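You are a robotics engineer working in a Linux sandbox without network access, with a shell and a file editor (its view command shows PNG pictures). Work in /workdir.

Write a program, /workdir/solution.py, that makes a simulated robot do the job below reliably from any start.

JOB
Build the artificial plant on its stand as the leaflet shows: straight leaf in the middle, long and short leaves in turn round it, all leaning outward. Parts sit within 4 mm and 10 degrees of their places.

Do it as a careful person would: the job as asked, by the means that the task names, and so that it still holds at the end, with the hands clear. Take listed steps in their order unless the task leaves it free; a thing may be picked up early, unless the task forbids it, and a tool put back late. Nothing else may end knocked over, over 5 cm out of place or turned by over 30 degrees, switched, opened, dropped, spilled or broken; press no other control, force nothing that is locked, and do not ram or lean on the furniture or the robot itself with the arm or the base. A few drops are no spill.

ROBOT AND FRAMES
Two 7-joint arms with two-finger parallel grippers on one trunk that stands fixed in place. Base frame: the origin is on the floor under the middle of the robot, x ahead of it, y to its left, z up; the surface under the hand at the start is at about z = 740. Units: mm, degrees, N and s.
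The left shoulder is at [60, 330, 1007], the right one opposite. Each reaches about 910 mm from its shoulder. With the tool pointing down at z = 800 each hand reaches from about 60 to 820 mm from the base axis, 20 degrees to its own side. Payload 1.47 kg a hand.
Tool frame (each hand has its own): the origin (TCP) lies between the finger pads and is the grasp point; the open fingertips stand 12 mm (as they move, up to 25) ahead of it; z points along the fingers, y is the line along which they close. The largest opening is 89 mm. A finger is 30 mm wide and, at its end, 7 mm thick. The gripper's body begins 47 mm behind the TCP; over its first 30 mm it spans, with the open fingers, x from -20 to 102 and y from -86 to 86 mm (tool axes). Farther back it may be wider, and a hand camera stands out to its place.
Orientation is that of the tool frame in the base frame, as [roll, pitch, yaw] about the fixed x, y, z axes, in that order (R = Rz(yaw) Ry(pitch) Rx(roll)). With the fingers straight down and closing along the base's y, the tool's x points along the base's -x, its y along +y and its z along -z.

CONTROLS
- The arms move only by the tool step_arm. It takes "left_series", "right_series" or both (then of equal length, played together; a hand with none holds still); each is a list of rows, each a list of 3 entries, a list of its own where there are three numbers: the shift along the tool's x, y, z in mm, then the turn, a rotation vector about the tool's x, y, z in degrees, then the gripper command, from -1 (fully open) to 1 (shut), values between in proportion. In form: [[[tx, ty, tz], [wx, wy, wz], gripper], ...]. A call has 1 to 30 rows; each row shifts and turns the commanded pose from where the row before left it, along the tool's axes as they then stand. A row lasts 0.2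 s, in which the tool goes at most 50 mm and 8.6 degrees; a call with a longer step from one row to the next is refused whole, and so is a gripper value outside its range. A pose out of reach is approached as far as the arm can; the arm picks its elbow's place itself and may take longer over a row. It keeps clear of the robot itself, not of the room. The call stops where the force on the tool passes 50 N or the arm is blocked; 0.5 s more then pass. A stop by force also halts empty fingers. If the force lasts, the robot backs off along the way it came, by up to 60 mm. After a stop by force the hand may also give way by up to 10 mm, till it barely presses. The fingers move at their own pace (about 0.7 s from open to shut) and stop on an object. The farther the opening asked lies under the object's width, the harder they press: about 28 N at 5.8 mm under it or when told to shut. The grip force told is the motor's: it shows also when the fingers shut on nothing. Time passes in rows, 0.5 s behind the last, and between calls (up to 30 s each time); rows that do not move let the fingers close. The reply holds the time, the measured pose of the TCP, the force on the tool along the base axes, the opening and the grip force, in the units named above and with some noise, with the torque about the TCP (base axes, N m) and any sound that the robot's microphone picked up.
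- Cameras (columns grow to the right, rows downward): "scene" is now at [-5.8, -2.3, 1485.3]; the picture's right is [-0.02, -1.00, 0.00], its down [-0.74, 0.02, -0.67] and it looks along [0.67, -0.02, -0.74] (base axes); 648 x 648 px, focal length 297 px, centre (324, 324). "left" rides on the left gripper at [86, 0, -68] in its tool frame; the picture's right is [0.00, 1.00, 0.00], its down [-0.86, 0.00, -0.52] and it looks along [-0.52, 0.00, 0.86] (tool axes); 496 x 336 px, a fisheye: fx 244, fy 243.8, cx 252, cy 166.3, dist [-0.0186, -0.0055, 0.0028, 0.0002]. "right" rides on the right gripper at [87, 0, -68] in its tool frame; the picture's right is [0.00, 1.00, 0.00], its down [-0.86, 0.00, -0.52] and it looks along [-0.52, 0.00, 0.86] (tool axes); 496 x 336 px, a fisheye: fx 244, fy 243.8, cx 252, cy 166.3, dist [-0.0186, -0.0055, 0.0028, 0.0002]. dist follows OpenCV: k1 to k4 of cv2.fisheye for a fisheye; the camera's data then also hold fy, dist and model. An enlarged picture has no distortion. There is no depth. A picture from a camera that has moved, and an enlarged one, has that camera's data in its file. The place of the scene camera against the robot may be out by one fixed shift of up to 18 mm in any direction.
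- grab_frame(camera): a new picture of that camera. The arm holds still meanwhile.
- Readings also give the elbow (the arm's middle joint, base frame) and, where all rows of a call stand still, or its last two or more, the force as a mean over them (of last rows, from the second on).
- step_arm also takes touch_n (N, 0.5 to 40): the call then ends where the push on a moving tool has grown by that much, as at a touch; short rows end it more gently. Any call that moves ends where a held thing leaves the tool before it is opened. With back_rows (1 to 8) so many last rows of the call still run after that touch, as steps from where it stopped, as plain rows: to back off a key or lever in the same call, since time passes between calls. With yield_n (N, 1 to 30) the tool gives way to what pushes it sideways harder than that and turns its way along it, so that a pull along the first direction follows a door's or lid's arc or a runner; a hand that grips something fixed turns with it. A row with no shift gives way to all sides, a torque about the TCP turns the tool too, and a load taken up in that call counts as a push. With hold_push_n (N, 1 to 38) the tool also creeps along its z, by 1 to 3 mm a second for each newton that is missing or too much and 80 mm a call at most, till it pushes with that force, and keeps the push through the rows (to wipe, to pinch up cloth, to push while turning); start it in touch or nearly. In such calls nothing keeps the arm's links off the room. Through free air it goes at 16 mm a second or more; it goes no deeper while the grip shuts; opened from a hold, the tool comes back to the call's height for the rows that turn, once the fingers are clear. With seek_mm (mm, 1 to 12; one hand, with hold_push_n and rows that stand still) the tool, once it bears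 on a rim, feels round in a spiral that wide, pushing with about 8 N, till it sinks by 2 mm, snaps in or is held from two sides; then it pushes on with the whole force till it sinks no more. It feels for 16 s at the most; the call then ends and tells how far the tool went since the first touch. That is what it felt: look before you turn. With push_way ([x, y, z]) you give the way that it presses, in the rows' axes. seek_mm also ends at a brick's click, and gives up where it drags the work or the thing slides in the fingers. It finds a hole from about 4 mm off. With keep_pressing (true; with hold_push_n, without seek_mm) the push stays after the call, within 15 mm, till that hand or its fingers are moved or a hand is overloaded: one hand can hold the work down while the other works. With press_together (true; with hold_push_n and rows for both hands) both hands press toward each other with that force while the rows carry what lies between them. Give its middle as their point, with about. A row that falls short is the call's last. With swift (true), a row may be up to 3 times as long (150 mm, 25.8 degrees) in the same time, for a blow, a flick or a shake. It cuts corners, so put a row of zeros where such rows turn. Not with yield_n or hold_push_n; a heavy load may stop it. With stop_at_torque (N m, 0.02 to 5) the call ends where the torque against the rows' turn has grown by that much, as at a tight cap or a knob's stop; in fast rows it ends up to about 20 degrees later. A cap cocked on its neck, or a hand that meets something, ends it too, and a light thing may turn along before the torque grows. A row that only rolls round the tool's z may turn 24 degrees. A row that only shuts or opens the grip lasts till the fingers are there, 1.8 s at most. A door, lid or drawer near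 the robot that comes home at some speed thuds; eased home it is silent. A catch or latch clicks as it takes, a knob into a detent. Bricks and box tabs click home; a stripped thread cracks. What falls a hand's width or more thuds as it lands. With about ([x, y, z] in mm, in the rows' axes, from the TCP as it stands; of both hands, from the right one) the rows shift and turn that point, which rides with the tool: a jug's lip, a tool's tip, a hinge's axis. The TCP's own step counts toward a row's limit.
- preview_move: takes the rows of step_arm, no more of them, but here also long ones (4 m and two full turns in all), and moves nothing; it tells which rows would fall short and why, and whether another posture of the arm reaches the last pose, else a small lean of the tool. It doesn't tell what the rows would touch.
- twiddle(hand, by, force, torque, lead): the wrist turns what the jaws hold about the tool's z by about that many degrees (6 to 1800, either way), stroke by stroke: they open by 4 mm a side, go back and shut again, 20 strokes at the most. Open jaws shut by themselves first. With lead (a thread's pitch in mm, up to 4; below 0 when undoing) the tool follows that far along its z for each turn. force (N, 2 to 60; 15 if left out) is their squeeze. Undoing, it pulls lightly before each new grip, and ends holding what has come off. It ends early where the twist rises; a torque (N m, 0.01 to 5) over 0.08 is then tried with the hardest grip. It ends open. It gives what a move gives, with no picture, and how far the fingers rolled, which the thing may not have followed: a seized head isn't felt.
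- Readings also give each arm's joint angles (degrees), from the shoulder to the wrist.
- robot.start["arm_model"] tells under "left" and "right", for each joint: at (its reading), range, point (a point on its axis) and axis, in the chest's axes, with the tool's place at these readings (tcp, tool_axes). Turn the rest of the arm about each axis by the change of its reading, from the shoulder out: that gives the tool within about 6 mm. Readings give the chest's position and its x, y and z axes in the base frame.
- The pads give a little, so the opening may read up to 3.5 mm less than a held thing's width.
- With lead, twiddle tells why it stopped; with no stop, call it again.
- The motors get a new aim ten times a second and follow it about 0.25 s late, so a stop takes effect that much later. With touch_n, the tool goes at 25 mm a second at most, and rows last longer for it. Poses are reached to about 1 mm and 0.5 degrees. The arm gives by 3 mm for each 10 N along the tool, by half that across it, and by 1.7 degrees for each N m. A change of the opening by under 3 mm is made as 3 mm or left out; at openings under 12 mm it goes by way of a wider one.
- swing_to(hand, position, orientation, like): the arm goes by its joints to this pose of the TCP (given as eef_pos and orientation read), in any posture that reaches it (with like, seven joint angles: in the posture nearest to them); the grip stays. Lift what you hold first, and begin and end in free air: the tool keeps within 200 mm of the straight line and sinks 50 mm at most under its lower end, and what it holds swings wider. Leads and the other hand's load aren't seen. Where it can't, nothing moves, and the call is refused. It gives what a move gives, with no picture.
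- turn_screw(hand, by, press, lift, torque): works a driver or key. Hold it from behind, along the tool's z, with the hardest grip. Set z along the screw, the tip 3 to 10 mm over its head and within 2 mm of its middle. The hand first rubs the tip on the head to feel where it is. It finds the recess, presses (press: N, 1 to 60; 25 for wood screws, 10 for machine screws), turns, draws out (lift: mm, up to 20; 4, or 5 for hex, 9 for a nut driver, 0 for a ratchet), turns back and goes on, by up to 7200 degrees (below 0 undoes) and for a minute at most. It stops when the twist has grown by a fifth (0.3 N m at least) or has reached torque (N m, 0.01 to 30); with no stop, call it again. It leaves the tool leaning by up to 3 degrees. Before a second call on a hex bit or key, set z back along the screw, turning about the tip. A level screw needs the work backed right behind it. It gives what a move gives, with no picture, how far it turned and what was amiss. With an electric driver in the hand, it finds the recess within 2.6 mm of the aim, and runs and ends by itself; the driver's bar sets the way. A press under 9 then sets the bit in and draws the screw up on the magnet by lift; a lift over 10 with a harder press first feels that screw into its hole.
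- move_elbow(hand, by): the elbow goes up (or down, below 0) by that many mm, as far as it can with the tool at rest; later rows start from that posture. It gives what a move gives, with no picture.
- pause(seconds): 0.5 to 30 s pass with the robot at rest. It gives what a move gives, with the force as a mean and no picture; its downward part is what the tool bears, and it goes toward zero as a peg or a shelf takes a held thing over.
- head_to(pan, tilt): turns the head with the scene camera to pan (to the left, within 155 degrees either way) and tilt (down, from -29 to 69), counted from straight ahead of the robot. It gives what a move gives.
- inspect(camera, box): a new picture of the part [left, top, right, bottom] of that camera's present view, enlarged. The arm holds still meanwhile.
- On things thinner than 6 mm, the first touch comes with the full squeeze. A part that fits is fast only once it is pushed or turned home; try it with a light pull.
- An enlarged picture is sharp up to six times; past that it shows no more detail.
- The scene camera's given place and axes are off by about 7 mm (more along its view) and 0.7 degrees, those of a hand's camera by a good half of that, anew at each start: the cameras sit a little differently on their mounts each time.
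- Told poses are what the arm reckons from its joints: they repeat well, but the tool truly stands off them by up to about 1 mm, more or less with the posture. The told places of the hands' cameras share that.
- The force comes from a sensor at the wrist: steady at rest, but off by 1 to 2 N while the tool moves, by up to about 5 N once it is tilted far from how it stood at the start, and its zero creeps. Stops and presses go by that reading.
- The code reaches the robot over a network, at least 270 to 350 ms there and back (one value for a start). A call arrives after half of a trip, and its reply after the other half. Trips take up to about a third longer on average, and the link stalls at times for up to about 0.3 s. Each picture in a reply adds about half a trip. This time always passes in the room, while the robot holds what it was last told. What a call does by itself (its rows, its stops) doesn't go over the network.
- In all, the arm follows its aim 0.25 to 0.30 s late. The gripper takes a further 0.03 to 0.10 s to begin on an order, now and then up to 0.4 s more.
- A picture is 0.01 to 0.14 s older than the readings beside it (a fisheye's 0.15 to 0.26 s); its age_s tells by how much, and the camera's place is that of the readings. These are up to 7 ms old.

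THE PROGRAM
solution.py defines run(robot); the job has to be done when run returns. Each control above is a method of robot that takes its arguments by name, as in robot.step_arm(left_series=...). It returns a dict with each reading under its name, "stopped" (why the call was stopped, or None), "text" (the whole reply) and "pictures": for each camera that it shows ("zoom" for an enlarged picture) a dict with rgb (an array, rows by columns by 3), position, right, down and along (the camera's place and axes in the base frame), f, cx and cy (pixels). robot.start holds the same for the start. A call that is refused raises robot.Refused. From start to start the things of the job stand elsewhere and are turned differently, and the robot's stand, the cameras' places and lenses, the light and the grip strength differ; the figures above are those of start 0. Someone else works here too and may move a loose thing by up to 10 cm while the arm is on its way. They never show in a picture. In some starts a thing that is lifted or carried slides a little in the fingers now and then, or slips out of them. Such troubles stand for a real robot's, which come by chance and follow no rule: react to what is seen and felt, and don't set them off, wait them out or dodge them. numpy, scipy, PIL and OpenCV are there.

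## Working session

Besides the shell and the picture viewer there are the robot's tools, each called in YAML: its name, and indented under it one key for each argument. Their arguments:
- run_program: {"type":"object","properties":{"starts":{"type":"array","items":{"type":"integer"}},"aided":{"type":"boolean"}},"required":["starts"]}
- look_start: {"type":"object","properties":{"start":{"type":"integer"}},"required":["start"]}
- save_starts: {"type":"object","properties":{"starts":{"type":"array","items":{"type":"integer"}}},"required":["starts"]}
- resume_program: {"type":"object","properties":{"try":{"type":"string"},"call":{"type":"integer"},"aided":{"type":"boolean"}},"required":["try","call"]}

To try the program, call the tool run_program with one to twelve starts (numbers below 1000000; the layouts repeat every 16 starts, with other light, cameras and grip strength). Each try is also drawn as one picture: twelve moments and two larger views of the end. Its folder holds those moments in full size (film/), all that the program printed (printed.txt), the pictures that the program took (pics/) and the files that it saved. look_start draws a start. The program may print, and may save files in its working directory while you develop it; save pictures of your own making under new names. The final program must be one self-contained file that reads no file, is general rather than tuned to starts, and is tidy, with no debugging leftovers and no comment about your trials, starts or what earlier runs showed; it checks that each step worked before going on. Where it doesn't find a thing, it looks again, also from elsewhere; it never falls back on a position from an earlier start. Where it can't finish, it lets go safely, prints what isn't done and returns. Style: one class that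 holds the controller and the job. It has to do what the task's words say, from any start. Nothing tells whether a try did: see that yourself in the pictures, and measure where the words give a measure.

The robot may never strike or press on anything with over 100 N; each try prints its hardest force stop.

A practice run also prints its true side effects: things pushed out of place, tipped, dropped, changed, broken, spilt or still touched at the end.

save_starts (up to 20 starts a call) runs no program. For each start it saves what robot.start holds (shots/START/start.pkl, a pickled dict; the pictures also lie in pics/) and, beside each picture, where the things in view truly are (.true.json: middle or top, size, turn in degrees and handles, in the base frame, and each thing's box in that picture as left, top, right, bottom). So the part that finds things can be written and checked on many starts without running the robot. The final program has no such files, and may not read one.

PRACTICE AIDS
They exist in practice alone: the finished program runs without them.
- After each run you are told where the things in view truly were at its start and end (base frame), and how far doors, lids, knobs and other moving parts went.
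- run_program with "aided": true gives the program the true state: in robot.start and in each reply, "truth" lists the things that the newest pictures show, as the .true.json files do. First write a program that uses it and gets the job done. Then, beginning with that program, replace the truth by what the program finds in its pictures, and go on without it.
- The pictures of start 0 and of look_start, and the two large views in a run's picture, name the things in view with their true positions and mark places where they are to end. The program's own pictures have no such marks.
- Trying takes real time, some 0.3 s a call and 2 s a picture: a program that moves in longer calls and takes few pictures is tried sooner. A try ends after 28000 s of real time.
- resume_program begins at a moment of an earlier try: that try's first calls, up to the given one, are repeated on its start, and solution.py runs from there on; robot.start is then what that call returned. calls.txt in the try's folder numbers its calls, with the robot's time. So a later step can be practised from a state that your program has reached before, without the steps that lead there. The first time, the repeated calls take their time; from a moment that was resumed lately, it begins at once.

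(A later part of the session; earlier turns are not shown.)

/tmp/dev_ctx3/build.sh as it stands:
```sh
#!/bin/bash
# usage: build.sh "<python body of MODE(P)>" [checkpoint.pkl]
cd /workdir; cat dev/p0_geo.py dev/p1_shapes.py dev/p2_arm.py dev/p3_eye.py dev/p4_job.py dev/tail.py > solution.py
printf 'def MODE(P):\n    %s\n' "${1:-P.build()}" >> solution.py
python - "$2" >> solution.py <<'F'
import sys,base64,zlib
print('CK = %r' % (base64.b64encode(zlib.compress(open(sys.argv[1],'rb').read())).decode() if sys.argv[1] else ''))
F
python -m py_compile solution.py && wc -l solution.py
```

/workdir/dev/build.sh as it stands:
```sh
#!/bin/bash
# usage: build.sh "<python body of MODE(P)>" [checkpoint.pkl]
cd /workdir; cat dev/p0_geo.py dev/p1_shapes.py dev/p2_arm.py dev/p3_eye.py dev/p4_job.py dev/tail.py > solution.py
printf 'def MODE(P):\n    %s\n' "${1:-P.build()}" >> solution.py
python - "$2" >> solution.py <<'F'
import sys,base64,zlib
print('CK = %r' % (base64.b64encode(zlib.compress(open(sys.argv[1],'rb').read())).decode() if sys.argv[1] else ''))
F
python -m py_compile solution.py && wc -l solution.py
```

```bash
cd /workdir; sed -n 311,620p dev/p4_job.py; cat dev/tail.py dev/ed.py dev/ck.py dev/lg dev/show.py
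```

```text
        shift, turn, free, found = 0 * starts, 1 + 0 * starts, np.ones(count, bool), []
        for step in range(1, 81):
            finger = (starts + 2 * step * ways - shift) / turn
            arm = rim[(abs(rim - finger[:, None]) + passed).argmin(1)]
            normal = (arm - finger) / abs(arm - finger)
            force = gyration ** 2 * ways / turn + arm * (ways / turn * arm.conj()).real
            force = normal * np.exp(1j * np.clip(np.angle(force / normal), -0.45, 0.45))
            spin = (force * arm.conj()).imag / gyration ** 2
            amount = np.maximum(thickness - abs(arm - finger), 0) / np.maximum(((force + 1j * spin * arm) / normal).real, 0.5)
            shift, turn = shift + amount * force * turn, turn * np.exp(1j * amount * spin)
            if step % 5 == 0:
                poses = np.tile(np.eye(4), (count, 1, 1))
                poses[:, :3, :3] = Rotation.from_rotvec(np.outer(np.angle(turn), Z)).as_matrix()
                poses[:, :3, 3] = centre + level(shift)
                poses = poses @ shifted(thing.T, -centre)
                points = carried(poses, as_balls(thing.shape.cloud[::15], 0))[..., :3]
                free &= fixed.query(points, distance_upper_bound=10)[0].min(1) > least
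                free &= ndimage.map_coordinates(self.inset, ((points - CELLS[0, 0])[..., :2] / CELL).T, order=0).min(0) > 15
                cost = self.awkwardness(name, poses[:, :3, 3], level(turn * (length @ plane))) + step / 40
                cost += 3 * np.exp(-np.linalg.norm(poses[:, :3, 3] - thing.T[:3, 3], axis=1) / 15)
                found.append((np.where(free, cost, np.inf), level(2 * step * ways), poses))
        costs, shifts, poses = (np.array(column) for column in zip(*found))
        starts = np.where(on_blade[:, None], centre, centre * [1, 1, 0] + level(starts) + TABLE * Z)
        best = costs.argmin(0)
        return [(starts[k], shifts[best[k], k], poses[best[k], k]) for k in np.argsort(costs.min(0))[:np.isfinite(costs[0]).sum()]]

    def stroking(self, name, hand):
        """The best stroke that this hand can make: its posture over the start, the tool's pose there, the shift, the outcome."""
        thing, count = self.things[name], 60
        corners = grid([-15, 15], [-7, 7], [fingertip(0)])
        gap = self.room(hand, [name], self.body(OTHER[hand], self.rest[OTHER[hand]]), table=False)
        for start, shift, outcome in self.strokes(name)[:600]:
            ray = (start - self.arms[hand].points[0]) * [1, 1, 0]
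            tilts = np.clip((np.linalg.norm(ray) - 680) / 4 + self.random.uniform(-12, 25, count), 0, 62) * DEG
            tools = np.array([facing(start, np.tan(tilt) * unit(unit(ray) + self.random.normal(size=3) * [0.2, 0.2, 0]) - Z,
                                     self.random.normal(size=3)) for tilt in tilts])
            tips = corners @ tools[:, :3, :3].swapaxes(1, 2)
            lowest = tips[..., 2].min(1)
            weights = np.exp((lowest[:, None] - tips[..., 2]) / 3)[..., None]
            tools[:, :3, 3] -= (tips * weights).sum(1) / weights.sum(1) * [1, 1, 0] + np.outer(lowest, Z)
            tracks = np.stack([shifted(tools, by) for by in (45 * Z, 0 * Z, *np.linspace(shift / 6, shift, 6))], 1)
            balls = carried(tracks, gripper(0))
            own = self.cloud(name)[(thing.shape.cloud[:, 2] < 20) | (start[2] == TABLE)]
            clear = (cKDTree(own).query(balls[:, 1, :, :3])[0] - balls[:, 1, :, 3]).min(1) > 1
            clear &= (balls[:, 1, :, 2] - balls[:, 1, :, 3]).min(1) > TABLE - 0.5
            if clear.any():
                clear[clear] = gap(balls[clear]).min(1) > 2
            if clear.any():
                postures, strain = self.plan(hand, tracks[clear][:, [0, 1, -1]])
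                strain[np.min([gap(self.arm_balls(hand, postures[:, k])) for k in (1, 2)], 0) < 5] = np.inf
                k = np.argmin(strain + tilts[clear])
                if np.isfinite(strain[k]):
                    return postures[k, 0], tools[clear][k], shift, outcome
        raise Trouble(f"the {name} cannot be gripped or pushed where it lies")

    def push(self, name):
        """Slides a leaf that cannot be gripped where it lies toward a place where it can."""
        hand = nearer_hand(self.middle(name)[0])
        posture, tool, shift, outcome = self.stroking(name, hand)
        self.log("push", name, tool[:3, 3], shift, tool[:3, 2], (outcome - self.things[name].T)[:3, 3], np.degrees(posture))
        self.park(OTHER[hand])
        self.jaws(hand, 0)
        self.require(self.travel(hand, posture, shifted(tool, 45 * Z)), f"the way to the {name} is blocked")
        self.move(hand, shifted(tool, 15 * Z), 10)
        self.move(hand, shifted(tool, -8 * Z), 1.2, touch_n=3)
        self.move(hand, shifted(self.aim[hand], shift), 3, hold_push_n=3.5, push_way=(-tool[2, :3]).tolist())
        self.things[name].T = outcome
        self.move(hand, shifted(self.tool(hand), 45 * Z), 12)
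        self.jaws(hand, 40)

    # The steps of the job

    def place_stand(self, name):
        stand = self.things[name]
        goal = self.bring(name, self.seats(name), 30)
        self.lower(name, goal)
        self.let_go(stand.hand)
        stand.T = goal

    def stack(self, name):
        """Sets the pot on the stand, or the weight or the disc in the pot."""
        thing, (base, _, height) = self.things[name], SEATS[name]
        hand, seat = thing.hand, self.things[base].T
        goal = self.bring(name, self.seats(name), height, TARGETS)
        middle = (self.middle(name)[0] + self.middle(base)[0]) / 2
        views = self.look(OTHER[hand], middle, 135, [name, base], [heading(k) - 0.6 * Z for k in range(6)])
        if views and not (self.refit(base, views, FLAT / 5 * [1, 1, 0, 0, 0, 0]) and close(self.things[base].T, seat, 5, 5)):
            self.undo(base)
            raise Trouble(f"the {base} has moved")
        self.things[base].T = seat
        self.refit(name, views + [self.peek(hand, *self.middle(name), [name])], FREE / 2)
        self.require(self.lower(name, goal) < 15, f"the {name} does not go down to its place")
        self.let_go(hand)
        thing.T = goal

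    def meeting(self, name):
        """Postures in which the hand at a leaf's collar and the other one can meet, and the other's grasp on the blade."""
        thing, count = self.things[name], 600
        giver, taker, grasps = thing.hand, OTHER[thing.hand], blade_grasps(thing.kind)
        tools = (self.seats(thing.kind)[:, None] @ grasps).reshape(-1, 4, 4)
        ahead = self.plan(taker, np.stack([tools, shifted(tools, 60 * Z), tools @ pose(-55 * Z)], 1))[1].reshape(-1, len(grasps)).min(0)
        ahead[self.hands_gap(thing.kind, inverse(thing.hold)[None])[0] < 14] = np.inf
        which = self.random.integers(len(grasps), size=count)
        places = self.random.uniform([400, -200, 880], [680, 200, 1080], (count, 3))
        ways = self.random.uniform([-0.3, 0.3, -1], [1, 1, 0], (count, 3)) * [1, SIDE[giver], 1]
        takes = np.array([facing(place, way, self.random.normal(size=3)) for place, way in zip(places, ways)])
        gives = takes @ np.linalg.inv(thing.hold @ grasps)[which]
        taking, cost = self.plan(taker, np.stack([takes, takes @ pose(-70 * Z)], 1))
        giving, more = self.plan(giver, np.stack([gives, gives @ pose(-70 * Z)], 1))
        cost += more + ahead[which] + (places[:, 2] - 880) / 200
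        for hand, postures in ((taker, taking), (giver, giving)):
            gap = self.room(hand, other=MAST)
            gaps = np.minimum(self.posture_gap(hand, postures[:, 0], gap), self.posture_gap(hand, postures[:, 1], gap))
            cost += np.where(gaps > 25, 2 * np.exp(-abs(gaps) / 40), np.inf)
        for k in np.argsort(cost)[:min(np.isfinite(cost).sum(), 30)]:
            pairs = [(giver, giving[k, 0]), (taker, taking[k, 0])]
            if all(self.room(hand, other=self.body(*other))(self.arm_balls(hand, posture[None]))[0] > 25
                   for (hand, posture), other in zip(pairs, pairs[::-1])):
                self.log("meeting", cost[k], places[k], takes[k, :3, 2], gives[k, :3, 2], np.degrees(giving[k, 0]), np.degrees(taking[k, 0]))
                return giving[k, 0], taking[k, 1], grasps[which[k]]
        raise Trouble(f"the {name} cannot be handed over from this grip")

    def hand_over(self, name):
        """Passes a leaf from the hand at its collar to the other one, which takes its blade from the tip."""
        thing = self.things[name]
        giver, taker = thing.hand, OTHER[thing.hand]
        self.jaws(taker, 26)
        for _ in range(3):
            giving, taking, grasp = self.meeting(name)
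            self.require(self.travel(giver, giving) and self.holds(giver), f"the {name} was not brought to the other hand")
            self.require(self.travel(taker, taking), "the other hand could not come to it")
            planned = thing.T @ grasp
            views = [self.peek(hand, *self.middle(name), [name]) for hand in SIDE]
            self.require(self.refit(name, views), f"the {name} has shifted in the hand")
            if close(planned, thing.T @ grasp, 20, 12):
                break
            self.park(taker)
        else:
            raise Trouble(f"the {name} does not stay still in the hand")
        self.move(taker, thing.T @ grasp @ pose(-70 * Z))
        self.require(self.move(taker, thing.T @ grasp, 5, touch_n=4), "the other hand met something")
        self.require(0.8 < self.jaws(taker, 0) < 8, f"the other hand missed the {name}")
        thing.hand, thing.hold = taker, inverse(grasp)
        self.let_go(giver, 70)
        self.require(self.holds(taker), f"the {name} slipped out")

    def sight(self, name, slot):
        """Measures a held leaf over its slot with both cameras, each set right by what it sees of the disc."""
        thing, disc = self.things[name], self.things["disc"]
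        point = apply(disc.T @ slot, 15 * Z)
        views = [self.peek(hand, point, 62, ["disc"]) for hand in (thing.hand, OTHER[thing.hand])]
        fits = [self.fit(disc.shape.mouths, disc.T, [view], [3, 2, 1, 0.5, 0.5], np.array([2, 2, 0, 0, 0, 0.005])) for view in views]
        self.log("disc", [(round(m, 2), (T - disc.T)[:3, 3], (yaw_of(T) - yaw_of(disc.T)) / DEG) for T, m in fits])
        self.require(max(match for _, match in fits) > 0.15, "the disc has moved")
        if all(match > 0.15 for _, match in fits):
            disc.T = fits[0][0]
            views[1].camera = shifted(views[1].camera, (disc.T - fits[1][0])[:3, 3])
        self.require(self.refit(name, views, PINCHED), f"the {name} has shifted in the hand")
        self.put(name, self.fit(thing.shape.foot, thing.T, views, [1, 0.5, 0.5], np.array([0.5, 0.5, 0.5, 0, 0, 0]))[0])

    def peg_error(self, name, goal):
        """How far the end of a leaf's peg stands beside where it would be at the goal."""
        return np.hypot(*apply(inverse(goal) @ self.things[name].T, -PEG * Z)[:2])

    def align(self, name, goal):
        """Nudges a held leaf till its peg is at the goal; the arm's aim is too coarse for one move to do that."""
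        thing = self.things[name]
        for count in range(10):
            tilt = pose(-PEG * Z, self.random.uniform(-1, 1, 3) * [1, 1, 0.3] * min(count / 4, 0.8) * DEG) @ pose(PEG * Z)
            self.move(thing.hand, goal @ tilt @ inverse(thing.hold), 10)
            self.require(self.holds(thing.hand), f"the {name} slipped out")
            if self.peg_error(name, goal) < 0.25 + 0.03 * count:
                break

    def insert(self, name):
        """Stands a leaf that is held by its blade in a free slot, or in the socket."""
        thing, disc = self.things[name], self.things["disc"]
        hand, helper = thing.hand, OTHER[thing.hand]
        self.park(helper)
        slot = inverse(disc.T) @ self.bring(name, self.seats(thing.kind), ENTRY[thing.kind], TARGETS)
        self.move(hand, disc.T @ slot @ pose((PEG + 16) * Z) @ inverse(thing.hold), 15)
        out = (disc.T @ slot)[:3, 1]
        self.require(self.look(helper, apply(disc.T @ slot, 15 * Z), 62, [name, "disc"], [out - 0.9 * Z, -out - 0.9 * Z], 220),
                     "the other camera cannot see the slot")
        self.sight(name, slot)
        offsets = [0 * Z] + [size * heading(k * 90 * DEG + turn) for size, turn in ((0.7, 0), (1.2, 45 * DEG)) for k in (1, 3, 0, 2)]
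        for _ in range(16):
            hover = slot @ pose(offsets[0] + (PEG + 4) * Z)
            self.align(name, disc.T @ hover)
            self.sight(name, slot)
            self.log("error", 10 * (apply(inverse(disc.T @ slot) @ thing.T, -PEG * Z)), turn_of(inverse(disc.T @ slot) @ thing.T) / DEG)
            if self.peg_error(name, disc.T @ hover) < 0.6 and close(thing.T, disc.T @ hover, 3, 2):
                self.move(hand, shifted(self.aim[hand], -(PEG + 7) * disc.T[:3, 2]), 1.0, touch_n=4)
                height = apply(inverse(disc.T @ slot), thing.T[:3, 3])[2]
                self.log("inserted", height)
                if height < PEG - 8:
                    break
                self.move(hand, shifted(self.aim[hand], 5 * Z), 2)
                offsets.append(offsets.pop(0))
        else:
            raise Trouble(f"the {name} does not go into its slot")
        self.let_go(hand, 70, 24)
        thing.T = disc.T @ slot

    def hindrance(self, name):
        """A loose part that has to be moved first: a leaf that lies on the thing, or anything on the stand's place."""
        cloud = self.cloud(name)
        for other, thing in self.things.items():
            if other != name and thing.kind in STEPS and not thing.done:
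                points = self.cloud(other)
                if name == "stand" and np.hypot(*(points - self.site)[:, :2].T).min() < SITE_RADIUS:
                    return other
                rise = (points[:, None, 2] - cloud[:, 2])[cdist(points[:, :2], cloud[:, :2]) < 4]
                if thing.kind in BLADES and len(rise) and np.median(rise) > 0 and cdist(points, cloud).min() < 12:
                    return other
        return None

    def easiest(self, kind):
        """The part of this kind that is the easiest to get into its place."""
        costs = {}
        for name in self.named(kind):
            if not self.things[name].done:
                grasp = self.choose_grasp(name)
                costs[name] = 0 if self.seated(name) else (grasp.cost if grasp else 30) + 10 * bool(self.hindrance(name))
        self.require(costs, f"no {kind} {'leaf ' * (kind in BLADES)}was found")
        return min(costs, key=costs.get)

    def advance(self, kind):
        """Puts a part of this kind in its place, or does one thing that has to be done before that."""
        if kind == "stand":
            self.site = self.choose_site()
        wanted = self.easiest(kind)
        name = wanted if self.seated(wanted) else self.hindrance(wanted) or wanted
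        self.examine(name)
        if self.things[name].done:
            return
        grasp = self.choose_grasp(name)
        if not grasp:
            self.require(self.things[name].kind in BLADES, f"the {name} cannot be gripped where it is")
            self.push(name)
            return
        self.take(name, grasp)
        by_collar = kind in BLADES and grasp.pose[2, 3] < 55
        if name != wanted or by_collar and (abs(self.state[grasp.hand + "_grip_width"] - 15) > 2.5
                                            or self.hands_gap(kind, grasp.pose[None]).max() < 18):
            self.set_aside(name)
            return
        if by_collar:
            self.hand_over(name)
        (self.insert if kind in BLADES else self.stack if kind in SEATS else self.place_stand)(name)
        self.examine(name)

    def review(self):
        """Looks at the finished plant once more, and takes back the leaves that no longer sit right."""
        views = self.look_round(apply(self.things["disc"].T, 60 * Z), 140, list(self.things), 3, 300)
        for name in [name for kind in BLADES for name in self.named(kind)]:
            thing = self.things[name]
            thing.done, before = False, thing.T
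            thing.done = self.refit(name, views, FREE / 2) and self.seated(name)
            if not thing.done:
                thing.T = before
                self.examine(name)

    def free_hands(self):
        """Lays down what is held, draws the empty hands back and takes both arms out of the way."""
        held = {thing.hand: name for name, thing in self.things.items() if thing.hand and self.holds(thing.hand)}
        for hand in SIDE:
            if hand not in held:
                self.let_go(hand, 50 * (self.tool(hand)[2, 3] < 1100))
                self.park(hand)
        for hand, name in held.items():
            thing = self.things[name]
            over_plant = np.hypot(*(thing.T[:3, 3] - self.site)[:2]) < SITE_RADIUS and thing.T[2, 3] < TABLE + 260
            self.move(hand, shifted(self.tool(hand), (ENTRY.get(thing.kind, 70) if over_plant else 30) * Z), 12)
            try:
                self.set_aside(name)
            except Trouble:
                self.move(hand, shifted(self.tool(hand), (TABLE - self.cloud(name)[:, 2].min()) * Z), 3, touch_n=4)
                self.let_go(hand)
            self.park(hand)

    def build(self, surveyed=False):
        fewest, attempts, troubled = len(STEPS), 0, False
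        while self.remaining() and attempts < 14:
            try:
                for count in range(0 if surveyed else 2):
                    self.survey(70 * (count > 0 or troubled))
                    if not self.missing():
                        break
                surveyed = True
                self.advance(self.remaining()[0])
                if not self.remaining():
                    self.review()
            except (Trouble, self.robot.Refused) as trouble:
                print(f"Looking again: {trouble}.")
                surveyed, troubled = False, True
                self.free_hands()
            attempts = 0 if len(self.remaining()) < fewest else attempts + 1
            fewest = min(fewest, len(self.remaining()))
        for hand in SIDE:
            self.park(hand)
        print(f"Not done: {', '.join(self.remaining())}." if self.remaining() else "The plant is built.")


import pickle, time, traceback
np.set_printoptions(suppress=True, precision=1, linewidth=200)
MAXBAD = 6
LOG = open("log.txt", "w")
def fmt(a):
    if isinstance(a, (float, np.floating)): return "%.2f" % a
    if isinstance(a, (list, tuple)): return "[" + " ".join(map(fmt, a)) + "]"
    return str(a)
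class Spy:
    def __init__(s, robot): s.r = robot; s.start = robot.start; s.Refused = robot.Refused; s.n = 0; s.shots = []; s.P = None; s.truth = None
    def __getattr__(s, name):
        def call(**k):
            try: r = getattr(s.r, name)(**k)
            except s.r.Refused as x:
                print("  ! refused", name, x, file=LOG, flush=True); raise
            s.n += 1
            if r.get("truth"): s.truth = r["truth"]
            if name == "inspect":
                z = dict(r["pictures"]["zoom"], cam=k["camera"], call=s.n, state={a: b for a, b in s.P.state.items() if a[:4] in ("left", "righ")}, truth=r.get("truth"),
                         things={n: (t.kind, t.T.copy(), t.hand, t.done) for n, t in s.P.things.items()}, mount=dict(s.P.mount))
                z["rgb"] = cv2.imencode(".png", z["rgb"])[1]; s.shots.append(z)
                print("  #%d shot %d %s" % (s.n, len(s.shots) - 1, k["camera"]), file=LOG)
            elif name in ("step_arm", "swing_to"):
                h = k.get("hand") or ("left" if "left_series" in k else "right")
                print("  #%d %s %s" % (s.n, name[:4], h[0]), len(k.get(h + "_series", [])), "T" if "touch_n" in k else "", np.array(r[h + "_eef_pos"]), np.round(r[h + "_joint angles"]).astype(int),
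                      "w", r[h + "_grip_width"], "F", np.array(r[h + "_contact_force"]), r["stopped"] or "", file=LOG, flush=True)
            return r
        return call
class Dev(Planter):
    def log(self, *a): print(*map(fmt, a), file=LOG, flush=True)
    def follow(self, hand, poses, stride=35.0, **o):
        ok = super().follow(hand, poses, stride, **o); d, a = apart(self.tool(hand), poses[-1])
        print("     off %.2f %.2f" % (d, a / DEG), "" if ok else "SHORT", file=LOG); return ok
    caution = 0.0
    def free_hands(self):
        import sys
        self.log("TROUBLE", sys.exc_info()[1], "@", self.robot.n); self.bad = getattr(self, "bad", 0) + 1
        super().free_hands()
        if self.bad > MAXBAD: raise SystemError("too many troubles")
KEEP = "things batches mount inset site floor white caution opening aim rest arms random".split()
def traced(name):
    def call(self, *a, **k):
        pickle.dump({k_: getattr(self, k_) for k_ in KEEP if hasattr(self, k_)} | {"n": self.robot.n}, open("ck%d.pkl" % self.robot.n, "wb"))
        self.log("==", name, [x for x in a if isinstance(x, (str, int))], "@", self.robot.n)
        return getattr(Planter, name)(self, *a, **k)
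    return call
for _n in "survey advance stack hand_over insert set_aside push review".split():
    if hasattr(Planter, _n): setattr(Dev, _n, traced(_n))
def run(robot):
    spy = Spy(robot)
    if CK:
        import base64, zlib
        d = pickle.loads(zlib.decompress(base64.b64decode(CK))); spy.n = d.pop("n")
        P = spy.P = Dev.__new__(Dev); P.robot = spy; P.state = dict(robot.start); P.__dict__.update(d)
        for t in P.things.values(): t.shape = SHAPES.get(t.kind, t.shape)
    else:
        P = spy.P = Dev(spy)
    t0 = time.time()
    try:
        MODE(P)
    except Exception:
        traceback.print_exc(file=LOG); print(traceback.format_exc()[-100:])
    P.log("real", time.time() - t0, "cpu", time.process_time(), "sim", P.state["time"], "calls", spy.n)
    pickle.dump(dict(shots=spy.shots, white=P.white, start={k: v for k, v in robot.start.items()}, things={n: (t.kind, t.T, t.hand, t.done) for n, t in P.things.items()}), open("shots.pkl", "wb"))
def sub(f,a,b,n=1):
    f='/workdir/dev/'+f; s=open(f).read(); assert s.count(a)>=1,(f,a); open(f,'w').write(s.replace(a,b) if n==0 else s.replace(a,b,n))
def put(f,name,text):
    """replace method or function `name` by text"""
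    import re
    f='/workdir/dev/'+f; s=open(f).read()
    m=re.search(r'^( *)(@staticmethod\n *)?def %s\('%name,s,re.M); assert m,name
    ind=m.group(1); e=re.compile(r'\n\n+(?= {0,%d}\S)'%len(ind)).search(s,m.end())
    end=e.start() if e else len(s.rstrip('\n'))
    if text.strip(): s=s[:m.start()]+text.strip('\n')+s[end:]
    else: s=s[:m.start()].rstrip('\n')+s[end:]
    open(f,'w').write(s)
def after(f,name,text):
    import re
    g='/workdir/dev/'+f; s=open(g).read()
    m=re.search(r'^( *)(@staticmethod\n *)?def %s\('%name,s,re.M); assert m,name
    ind=m.group(1); e=re.compile(r'\n\n+(?= {0,%d}\S)'%len(ind)).search(s,m.end())
    end=e.start() if e else len(s.rstrip('\n'))
    open(g,'w').write(s[:end]+('\n\n' if ind else '\n\n\n')+text.strip('\n')+s[end:])
exec(open('/workdir/dev/show.py').read().split("if __name__")[0])
import glob,re
def loadck(run,call):
    d=sorted(glob.glob(f'/workdir/runs/{run}*'))[0]
    n=max(k for k in (int(re.findall(r'ck(\d+)',f)[0]) for f in glob.glob(d+'/ck*.pkl')) if k<=call)
    return pickle.load(open(f'{d}/ck{n}.pkl','rb'))
def sheet(ims,nc=4,W=480):
    ims=[cv2.resize(im,(W,W),interpolation=cv2.INTER_AREA) for im in ims]
    while len(ims)%nc: ims.append(0*ims[0])
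    cv2.imwrite('/tmp/s.png',np.vstack([np.hstack(ims[i:i+nc]) for i in range(0,len(ims),nc)]))
#!/bin/bash
# lg run [grep-pattern]: compact log
f=$(ls -d /workdir/runs/$1 /workdir/runs/$1* 2>/dev/null | head -1)/log.txt
if [ "$2" = all ]; then sed -e ':a;N;$!ba;s/\n     off/ off/g' $f | sed 's/  */ /g'; else grep -v '^  #\|^     off' $f | sed 's/  */ /g'; fi
# show.py run idx,idx [W] [ncols] : shots with the outlines of things as known two shots later
exec(open('/workdir/dev/off.py').read())
def loadrun(d):
    import glob
    d=sorted(glob.glob(f'/workdir/runs/{d}*'))[0]; D=pickle.load(open(d+'/shots.pkl','rb'))
    P=fresh(int(d.split('start')[-1])%16); P.white=D.get('white',P.white); P.log=print; return P,D
def restore(P,D,i,later=0,skip=None):
    S=D['shots']; z=dict(S[i]); z['rgb']=cv2.imdecode(z['rgb'],1); P.state.update(z['state']); P.mount=dict(z['mount'] if not later else S[min(i+later,len(S)-1)]['mount']); P.robot.shot=z
    th=S[i+later]['things'] if i+later<len(S) else D['things']
    P.things={n:SimpleNamespace(kind=k,shape=SHAPES[k],T=T,hand=h,done=d,hold=inverse(P.tool(h))@T if h else None) for n,(k,T,h,d) in th.items() if k in SHAPES}
    v=P.snap(z['cam'],[0,0,1,1],list(P.things) if skip is None else skip); v.rgb=z['rgb']; return v
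if __name__=='__main__' and sys.argv[0].endswith('show.py'):
    P,D=loadrun(sys.argv[1]); W=int(sys.argv[3]) if len(sys.argv)>3 else 496; nc=int(sys.argv[4]) if len(sys.argv)>4 else 4; ims=[]
    for a in sys.argv[2].split(','):
        i=int(a.rstrip('+r')); v=restore(P,D,i,a.count('+'))
        im=v.rgb[...,::-1].copy() if 'r' in a else drawing(P,v); im=cv2.resize(im,(W,W),interpolation=cv2.INTER_AREA); cv2.putText(im,a,(3,14),0,.5,(0,255,255),1); ims.append(im)
    while len(ims)%nc: ims.append(0*ims[0])
    cv2.imwrite('/tmp/s.png',np.vstack([np.hstack(ims[i:i+nc]) for i in range(0,len(ims),nc)]))
```

```bash
cd /workdir; export OMP_NUM_THREADS=1 OPENBLAS_NUM_THREADS=1; dev/build.sh; tail -4 solution.py; nproc; free -g
```

```text
1580 solution.py
    pickle.dump(dict(shots=spy.shots, white=P.white, start={k: v for k, v in robot.start.items()}, things={n: (t.kind, t.T, t.hand, t.done) for n, t in P.things.items()}), open("shots.pkl", "wb"))
def MODE(P):
    P.build()
CK = ''
1
               total        used        free      shared  buff/cache   available
Mem:               3           0           3           0           0           3
Swap:              0           0           0
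```

run_program:
  starts: [20,25,27,29]

```text
start 20: the program ran to its end; ended at 1544 s after 639 calls; force stops 0; side effects: none; picture: runs/018_start20/film.png
truly, at the start (base frame, mm): three-legged plant stand middle [700.0, 99.0, 774.0], turned -96.0 degrees; clay pot middle [541.0, 300.0, 789.0], turned 11.0 degrees; cement weight middle [533.0, 520.0, 766.0], turned -146.0 degrees; pebble disc middle [466.0, -163.0, 761.0], turned -19.0 degrees; long leaf middle [603.0, -38.0, 748.0], turned -119.0 degrees; short leaf middle [679.0, 543.0, 751.0], turned -103.0 degrees; long leaf middle [803.0, -144.0, 746.0], turned -165.0 degrees; short leaf middle [690.0, 385.0, 751.0], turned 157.0 degrees; long leaf middle [720.0, -352.0, 748.0], turned -48.0 degrees; short leaf middle [757.0, 154.0, 746.0], turned 44.0 degrees; straight leaf middle [585.0, -315.0, 745.0], turned 6.0 degrees
truly, at the end (base frame, mm): three-legged plant stand middle [336.0, -4.0, 774.0], turned -76.0 degrees; clay pot middle [349.0, -1.0, 830.0], turned 11.0 degrees; cement weight middle [348.0, -1.0, 813.0], turned 162.0 degrees; pebble disc middle [349.0, -2.0, 864.0], turned -16.0 degrees; long leaf middle [387.0, -42.0, 936.0], turned 44.0 degrees; short leaf middle [309.0, 40.0, 914.0], turned -136.0 degrees; long leaf middle [364.0, 51.0, 936.0], turned 164.0 degrees; short leaf middle [333.0, -56.0, 914.0], turned -16.0 degrees; long leaf middle [295.0, -15.0, 936.0], turned -76.0 degrees; short leaf middle [405.0, 12.0, 914.0], turned 104.0 degrees; straight leaf middle [349.0, -2.0, 967.0], turned 44.0 degrees
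Looking again: the long leaf 1 was not brought to its place.
The plant is built.

start 25: the program ran to its end; ended at 1526 s after 612 calls; force stops 0; side effects: none; picture: runs/018_start25/film.png
truly, at the start (base frame, mm): three-legged plant stand middle [528.0, 74.0, 774.0], turned 13.0 degrees; clay pot middle [544.0, 321.0, 789.0], turned -159.0 degrees; cement weight middle [590.0, 522.0, 766.0], turned -179.0 degrees; pebble disc middle [536.0, -115.0, 761.0], turned 2.0 degrees; long leaf middle [676.0, 77.0, 748.0], turned 164.0 degrees; short leaf middle [740.0, 523.0, 751.0], turned -74.0 degrees; long leaf middle [788.0, -126.0, 748.0], turned -11.0 degrees; short leaf middle [773.0, 335.0, 814.0], turned 90.0 degrees; long leaf middle [634.0, -266.0, 748.0], turned -144.0 degrees; short leaf middle [761.0, 123.0, 751.0], turned -47.0 degrees; straight leaf middle [654.0, -339.0, 745.0], turned -121.0 degrees; short leaf rack middle [755.0, 335.0, 754.0], turned -90.0 degrees; long leaf rack middle [725.0, -170.0, 754.0], turned -90.0 degrees
truly, at the end (base frame, mm): three-legged plant stand middle [356.0, -11.0, 774.0], turned 33.0 degrees; clay pot middle [350.0, -1.0, 830.0], turned -157.0 degrees; cement weight middle [351.0, 0.0, 813.0], turned 72.0 degrees; pebble disc middle [350.0, -1.0, 864.0], turned -27.0 degrees; long leaf middle [294.0, -4.0, 936.0], turned -87.0 degrees; short leaf middle [319.0, 46.0, 914.0], turned -147.0 degrees; long leaf middle [375.0, 47.0, 936.0], turned 152.0 degrees; short leaf middle [323.0, -52.0, 914.0], turned -27.0 degrees; long leaf middle [379.0, -48.0, 936.0], turned 33.0 degrees; short leaf middle [408.0, 1.0, 914.0], turned 93.0 degrees; straight leaf middle [350.0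, -1.0, 967.0], turned 33.0 degrees
The plant is built.

start 27: the program ran to its end; ended at 1930 s after 825 calls; force stops 0; side effects: none; picture: runs/018_start27/film.png
truly, at the start (base frame, mm): three-legged plant stand middle [647.0, 0.0, 774.0], turned -90.0 degrees; clay pot middle [561.0, 162.0, 789.0], turned 1.0 degrees; cement weight middle [474.0, 309.0, 766.0], turned 130.0 degrees; pebble disc middle [444.0, -78.0, 761.0], turned 77.0 degrees; long leaf middle [778.0, -152.0, 748.0], turned 17.0 degrees; short leaf middle [797.0, 361.0, 751.0], turned 87.0 degrees; long leaf middle [598.0, -226.0, 748.0], turned -8.0 degrees; short leaf middle [777.0, 244.0, 814.0], turned 99.0 degrees; long leaf middle [740.0, -298.0, 836.0], turned 90.0 degrees; short leaf middle [706.0, 204.0, 751.0], turned 3.0 degrees; straight leaf middle [578.0, -372.0, 745.0], turned -59.0 degrees
truly, at the end (base frame, mm): three-legged plant stand middle [336.0, 5.0, 774.0], turned -110.0 degrees; clay pot middle [348.0, 1.0, 830.0], turned -18.0 degrees; cement weight middle [348.0, 0.0, 813.0], turned 120.0 degrees; pebble disc middle [347.0, 1.0, 864.0], turned 71.0 degrees; long leaf middle [295.0, 20.0, 936.0], turned -109.0 degrees; short leaf middle [336.0, 59.0, 914.0], turned -169.0 degrees; long leaf middle [358.0, -53.0, 936.0], turned 11.0 degrees; short leaf middle [303.0, -36.0, 914.0], turned -49.0 degrees; long leaf middle [390.0, 37.0, 936.0], turned 131.0 degrees; short leaf middle [402.0, -18.0, 914.0], turned 71.0 degrees; straight leaf middle [347.0, 1.0, 967.0], turned 131.0 degrees
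Looking again: the disc was not brought to its place.
Looking again: the fingers missed the disc.
Looking again: the straight leaf 1 slipped out.
Looking again: the straight leaf 1 was not brought to the other hand.
Looking again: the straight leaf 1 slipped out.
The plant is built.

start 29: the program ran to its end; ended at 2322 s after 935 calls; force stops 0; side effects: none; picture: runs/018_start29/film.png
truly, at the start (base frame, mm): three-legged plant stand middle [636.0, 114.0, 774.0], turned -91.0 degrees; clay pot middle [458.0, 188.0, 789.0], turned 152.0 degrees; cement weight middle [539.0, 463.0, 766.0], turned -143.0 degrees; pebble disc middle [461.0, -12.0, 761.0], turned 148.0 degrees; long leaf middle [759.0, 110.0, 748.0], turned -37.0 degrees; short leaf middle [685.0, 480.0, 751.0], turned -67.0 degrees; long leaf middle [663.0, -44.0, 748.0], turned 174.0 degrees; short leaf middle [773.0, 335.0, 814.0], turned 90.0 degrees; long leaf middle [688.0, -332.0, 746.0], turned 86.0 degrees; short leaf middle [805.0, 255.0, 751.0], turned -179.0 degrees; straight leaf middle [630.0, -242.0, 745.0], turned -37.0 degrees
truly, at the end (base frame, mm): three-legged plant stand middle [339.0, -5.0, 774.0], turned -63.0 degrees; clay pot middle [350.0, 0.0, 830.0], turned 166.0 degrees; cement weight middle [351.0, -1.0, 813.0], turned 112.0 degrees; pebble disc middle [350.0, -1.0, 864.0], turned 177.0 degrees; long leaf middle [396.0, -32.0, 936.0], turned 57.0 degrees; short leaf middle [402.0, 25.0, 914.0], turned 117.0 degrees; long leaf middle [353.0, 54.0, 936.0], turned 177.0 degrees; short leaf middle [303.0, 30.0, 914.0], turned -123.0 degrees; long leaf middle [301.0, -26.0, 936.0], turned -63.0 degrees; short leaf middle [347.0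, -57.0, 914.0], turned -3.0 degrees; straight leaf middle [350.0, -1.0, 967.0], turned 57.0 degrees
Looking again: the fingers met something on their way to the long leaf 2.
Looking again: the fingers met something on their way to the long leaf 2.
Looking again: the fingers met something on their way to the stand.
Looking again: the disc slipped out.
Looking again: the short leaf 1 was not brought to its place.
The plant is built.
```

```bash
cd /workdir; for r in 018_start20 018_start27 018_start29; do echo "#### $r"; dev/lg $r | grep "^==\|TROUBLE\|^grasp\|^inserted\|^push\|^real" | cut -c1-110 | awk '{printf "%s | ", $0} END {print ""}' | sed 's/== //g'; done
```

```text
#### 018_start20
survey [0] @ 0 | advance [stand] @ 61 | grasp short leaf 3 left 1.06 29.00 [ 0. 0. -1.] [ 12.3 50.6 0. 64.5 -1.5 65.1 -23.3] | set_aside [short leaf 3] @ 75 | advance [stand] @ 82 | grasp stand left 0.24 24 [ 0. 0. -1.] [20.2 45.9 0. 69.4 0. 64.8 14.2] | advance [pot] @ 106 | grasp pot left 0.15 24 [-0.1 0. -1. ] [ 3.2 22.1 0. 99.5 0.2 62.4 -87.1] | stack [pot] @ 118 | advance [weight] @ 133 | grasp weight left 0.37 40 [-0. 0. -1.] [-21.8 15.7 0. 117.3 0. 47. -1. ] | stack [weight] @ 147 | advance [disc] @ 165 | grasp disc left 0.22 38 [ 0. 0. -1.] [50.5 39.3 0. 80.1 0. 60.6 1.2] | stack [disc] @ 178 | advance [short] @ 215 | grasp short leaf 3 left 0.76 29.00 [-0.1 0. -1. ] [ -6.6 24.4 0. 107.6 -4. 53.6 64.4] | hand_over [short leaf 3] @ 228 | insert [short leaf 3] @ 240 | inserted 0.03 | advance [short] @ 264 | grasp short leaf 2 left 0.52 29.00 [-0. -0. -1.] [-21.5 36.1 0. 88.8 0.7 55.5 -34.9] | hand_over [short leaf 2] @ 275 | insert [short leaf 2] @ 286 | inserted -0.97 | advance [short] @ 323 | grasp short leaf 1 left 3.67 29.00 [-0. -0. -1.] [-9. 45.9 0. 72.8 0.5 61.8 58. ]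 | hand_over [short leaf 1] @ 337 | insert [short leaf 1] @ 349 | inserted -1.22 | advance [long] @ 374 | grasp long leaf 2 right 0.37 29.00 [-0. -0. -1.] [ -5.9 36.3 0. 89.1 -2.1 55.3 -46.9] | hand_over [long leaf 2] @ 385 | insert [long leaf 2] @ 395 | inserted -0.40 | advance [long] @ 420 | grasp long leaf 3 right 0.39 29.00 [-0. 0. -1.] [33.7 31. 0. 97.6 1.3 52.7 61.4] | hand_over [long leaf 3] @ 432 | insert [long leaf 3] @ 444 | inserted -0.79 | advance [long] @ 476 | grasp long leaf 1 right 7.00 29.00 [ 0.3 0. -1. ] [ 10.2 52.3 0. 66.9 -1.8 44.4 -95.3] | set_aside [long leaf 1] @ 488 | TROUBLE the long leaf 1 was not brought to its place @ 490 | survey [70] @ 495 | advance [long] @ 528 | grasp long leaf 1 right 1.04 29.00 [-0. -0.1 -1. ] [ 22.5 38.3 0. 85.4 -4.5 58.7 -89.3] | hand_over [long leaf 1] @ 539 | insert [long leaf 1] @ 550 | inserted 0.03 | advance [straight] @ 574 | grasp straight leaf 1 right 0.95 29.00 [-0. 0. -1.] [ 9.9 20.9 0. 114.5 2.4 44.5 -87.6] | hand_over [straight leaf 1] @ 587 | insert [straight leaf 1] @ 598 | inserted 0.45 | review [] @ 632 | real 1203.65 cpu 155.47 sim 1544.00 calls 639 | 
#### 018_start27
survey [0] @ 0 | advance [stand] @ 60 | grasp disc left 0.26 38 [ 0. 0. -1.] [ 46.7 24.4 0. 104.1 0. 51.5 3.2] | set_aside [disc] @ 73 | TROUBLE the disc was not brought to its place @ 73 | set_aside [disc] @ 75 | survey [70] @ 84 | advance [stand] @ 118 | grasp stand right 0.23 24 [-0. 0. -1.] [29.9 44.5 0. 71.7 -0. 63.8 29.9] | advance [pot] @ 140 | grasp pot left 0.13 24 [-0.1 -0. -1. ] [ 16.1 30.2 0. 87.1 1.3 66.5 -73.9] | stack [pot] @ 154 | advance [weight] @ 169 | grasp weight left 0.80 40 [-0. -0. -1.] [ 3. -0.5 0. 138.4 0. 42. -7.3] | stack [weight] @ 181 | advance [disc] @ 198 | grasp disc left 0.20 38 [ 0. -0. -1.] [-11.3 28.3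 0. 98.1 0. 53.7 -2.8] | TROUBLE the fingers missed the disc @ 208 | survey [70] @ 212 | advance [disc] @ 245 | grasp disc left 0.19 38 [ 0. -0. -1.] [-16.8 38.4 0. 81.7 0. 60. 7. ] | stack [disc] @ 257 | advance [short] @ 292 | grasp short leaf 2 left 1.10 29.00 [ 0.2 0. -1. ] [ 16.7 35. 0. 95.3 -8.2 37.1 -58.9] | hand_over [short leaf 2] @ 307 | insert [short leaf 2] @ 317 | inserted 0.45 | advance [short] @ 342 | grasp short leaf 1 left 1.16 29.00 [ 0.3 -0. -0.9] [-2.5 53.8 0. 66.4 2.7 39.8 -7.3] | hand_over [short leaf 1] @ 354 | insert [short leaf 1] @ 365 | inserted -0.35 | advance [short] @ 393 | grasp short leaf 3 left 6.50 37.00 [ 0.4 0.3 -0.9] [ 15.7 37.3 0. 90.2 -36.7 42.1 -100. ] | hand_over [short leaf 3] @ 405 | insert [short leaf 3] @ 417 | inserted -0.67 | advance [long] @ 440 | grasp long leaf 1 right 0.53 29.00 [-0. -0. -1.] [ 4.5 21.4 0. 113. -2.7 45.8 -75.9] | hand_over [long leaf 1] @ 452 | insert [long leaf 1] @ 462 | inserted -0.22 | advance [long] @ 498 | grasp long leaf 2 right 2.52 29.00 [ 0.2 0. -1. ] [ 8.1 49.7 0. 70.9 1.1 45. -102. ] | hand_over [long leaf 2] @ 509 | insert [long leaf 2] @ 520 | inserted -0.33 | advance [long] @ 547 | grasp long leaf 3 right 7.91 37.00 [ 0.4 -0.2 -0.9] [ 7.9 27.6 0. 107.2 -38.4 28.9 -111. ] | hand_over [long leaf 3] @ 564 | insert [long leaf 3] @ 583 | inserted -0.91 | advance [straight] @ 617 | grasp straight leaf 1 right 1.13 29.00 [-0. -0.2 -1. ] [ 5. 34.1 0. 92.6 -12.6 57.5 -18.4] | TROUBLE the straight leaf 1 slipped out @ 629 | survey [70] @ 633 | advance [straight] @ 665 | grasp straight leaf 1 right 1.11 29.00 [-0.2 0.1 -1. ] [ -2.5 45.7 0. 71.6 4. 74.3 -34.3] | hand_over [straight leaf 1] @ 676 | TROUBLE the straight leaf 1 was not brought to the other hand @ 678 | survey [70] @ 682 | advance [straight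] @ 717 | grasp straight leaf 1 right 1.35 29.00 [-0.1 0.1 -1. ] [-4.4 45.9 0. 71.5 6.3 71.1 -6.9] | TROUBLE the straight leaf 1 slipped out @ 728 | survey [70] @ 732 | advance [straight] @ 765 | grasp straight leaf 1 right 2.35 29.00 [-0.3 -0.1 -0.9] [ 2.2 62.4 0. 42. -5.3 93.7 3.9] | hand_over [straight leaf 1] @ 776 | insert [straight leaf 1] @ 787 | inserted -0.08 | review [] @ 818 | real 1527.84 cpu 215.46 sim 1930.10 calls 825 | 
#### 018_start29
survey [0] @ 0 | advance [stand] @ 60 | grasp disc left 0.33 38 [ 0. 0. -1.] [ 40.5 18.5 0. 112.9 0. 48.6 9. ] | set_aside [disc] @ 72 | advance [stand] @ 79 | grasp long leaf 2 left 1.28 29.00 [-0. -0.2 -1. ] [ 23.6 48.5 0. 69. 9.8 60.5 -77.4] | set_aside [long leaf 2] @ 95 | advance [stand] @ 101 | push [long leaf 2] @ 105 | push long leaf 2 [562.7 214.6 764.3] [ -45.8 -153.3 -0. ] [ 0. -0. -1.] [ -4.1 -117.6 0. ] [ 12.9 21.2 0. 117. | advance [stand] @ 114 | grasp long leaf 2 right 1.10 29.00 [ 0.1 -0. -1. ] [ 52.8 16.5 0. 121.4 -11.9 38.9 78. ] | TROUBLE the fingers met something on their way to the long leaf 2 @ 127 | survey [70] @ 132 | advance [stand] @ 164 | grasp long leaf 2 right 2.01 29.00 [-0.8 0.2 -0.6] [ 28.6 61.1 0. 58.2 33.7 102.8 -139.9] | TROUBLE the fingers met something on their way to the long leaf 2 @ 177 | survey [70] @ 181 | advance [stand] @ 214 | grasp long leaf 3 right 3.77 21.00 [-0.8 0.2 -0.6] [ 29. 60.5 0. 58.6 33.1 102.1 -139.4] | set_aside [long leaf 3] @ 229 | advance [stand] @ 236 | grasp stand right 0.19 24 [-0. 0. -1.] [34.5 35.3 0. 87.1 0. 57.6 7.6] | TROUBLE the fingers met something on their way to the stand @ 247 | survey [70] @ 250 | advance [stand] @ 281 | grasp stand right 0.19 24 [-0. 0. -1.] [ 33.5 35.4 0. 87.1 0. 57.6 -13.1] | advance [pot] @ 308 | grasp pot right 0.19 24 [-0.1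 0. -1. ] [46.2 34.9 0. 80.4 4.4 65.3 -9. ] | stack [pot] @ 320 | advance [weight] @ 335 | grasp weight left 0.40 40 [-0. 0. -1.] [-15.4 13.7 0. 120.2 0. 46.1 11.4] | stack [weight] @ 348 | advance [disc] @ 364 | grasp disc left 0.29 38 [-0. 0. -1.] [ 2.3 20.3 0. 110.3 0. 49.4 5.3] | TROUBLE the disc slipped out @ 376 | survey [70] @ 380 | advance [disc] @ 413 | grasp disc left 0.29 38 [-0. 0. -1.] [ 2.4 20.1 0. 110.5 0. 49.4 2.9] | stack [disc] @ 425 | advance [short] @ 460 | grasp short leaf 1 left 0.53 29.00 [ 0. -0. -1.] [-12.9 32.2 0. 95.3 1. 52.5 9.7] | hand_over [short leaf 1] @ 473 | insert [short leaf 1] @ 484 | TROUBLE the short leaf 1 was not brought to its place @ 486 | survey [70] @ 490 | advance [short] @ 524 | grasp short leaf 2 left 1.16 29.00 [-0.2 -0.1 -1. ] [ -3.5 25.7 0. 104.2 4.7 62.2 -26.7] | hand_over [short leaf 2] @ 536 | insert [short leaf 2] @ 547 | inserted -0.08 | advance [short] @ 570 | grasp short leaf 3 left 7.37 37.00 [ 0.4 0.2 -0.9] [ 4.2 31.2 0. 102.5 -37.2 27.2 -115.7] | hand_over [short leaf 3] @ 586 | insert [short leaf 3] @ 597 | inserted -1.16 | advance [short] @ 625 | push [short leaf 1] @ 629 | push short leaf 1 [807.5 275. 772.6] [ 10.7 159.6 0. ] [ 0.3 -0. -0.9] [ 13.2 155.7 0. ] [ 4.1 53.5 0. 67.7 0. | advance [short] @ 639 | push [short leaf 1] @ 643 | push short leaf 1 [806.4 371.2 772.6] [ 1.9 90. 0. ] [ 0.3 0.1 -1. ] [ 3.7 86.1 0. ] [-2.4 55.2 0. 63.4 -4.9 4 | advance [short] @ 652 | grasp short leaf 1 left 1.37 29.00 [ 0.3 -0.2 -0.9] [-14.3 48.6 0. 73.6 19.3 44.2 -52.1] | hand_over [short leaf 1] @ 665 | insert [short leaf 1] @ 677 | inserted -0.55 | advance [long] @ 707 | grasp long leaf 1 left 0.41 29.00 [-0. 0. -1.] [ 48.8 45.6 0. 73.2 0.8 62.1 -31.1] | hand_over [long leaf 1] @ 721 | insert [long leaf 1] @ 731 | inserted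 -0.18 | advance [long] @ 764 | grasp long leaf 2 left 1.12 29.00 [ 0.2 -0.2 -1. ] [21.1 43.7 0. 80.3 7.9 44. 71.4] | hand_over [long leaf 2] @ 775 | insert [long leaf 2] @ 788 | inserted -0.60 | advance [long] @ 819 | grasp long leaf 3 right 1.54 29.00 [-0.1 0. -1. ] [ -0.2 28.4 0. 101.7 0.8 53. 6.8] | hand_over [long leaf 3] @ 830 | insert [long leaf 3] @ 842 | inserted -0.51 | advance [straight] @ 878 | grasp straight leaf 1 right 5.20 21.00 [-0.1 -0.3 -0.9] [ 21.5 51.4 0. 63.3 -17.4 76.9 -24. ] | hand_over [straight leaf 1] @ 890 | insert [straight leaf 1] @ 902 | inserted 0.30 | review [] @ 926 | real 1754.65 cpu 291.25 sim 2321.90 calls 935 | 
```

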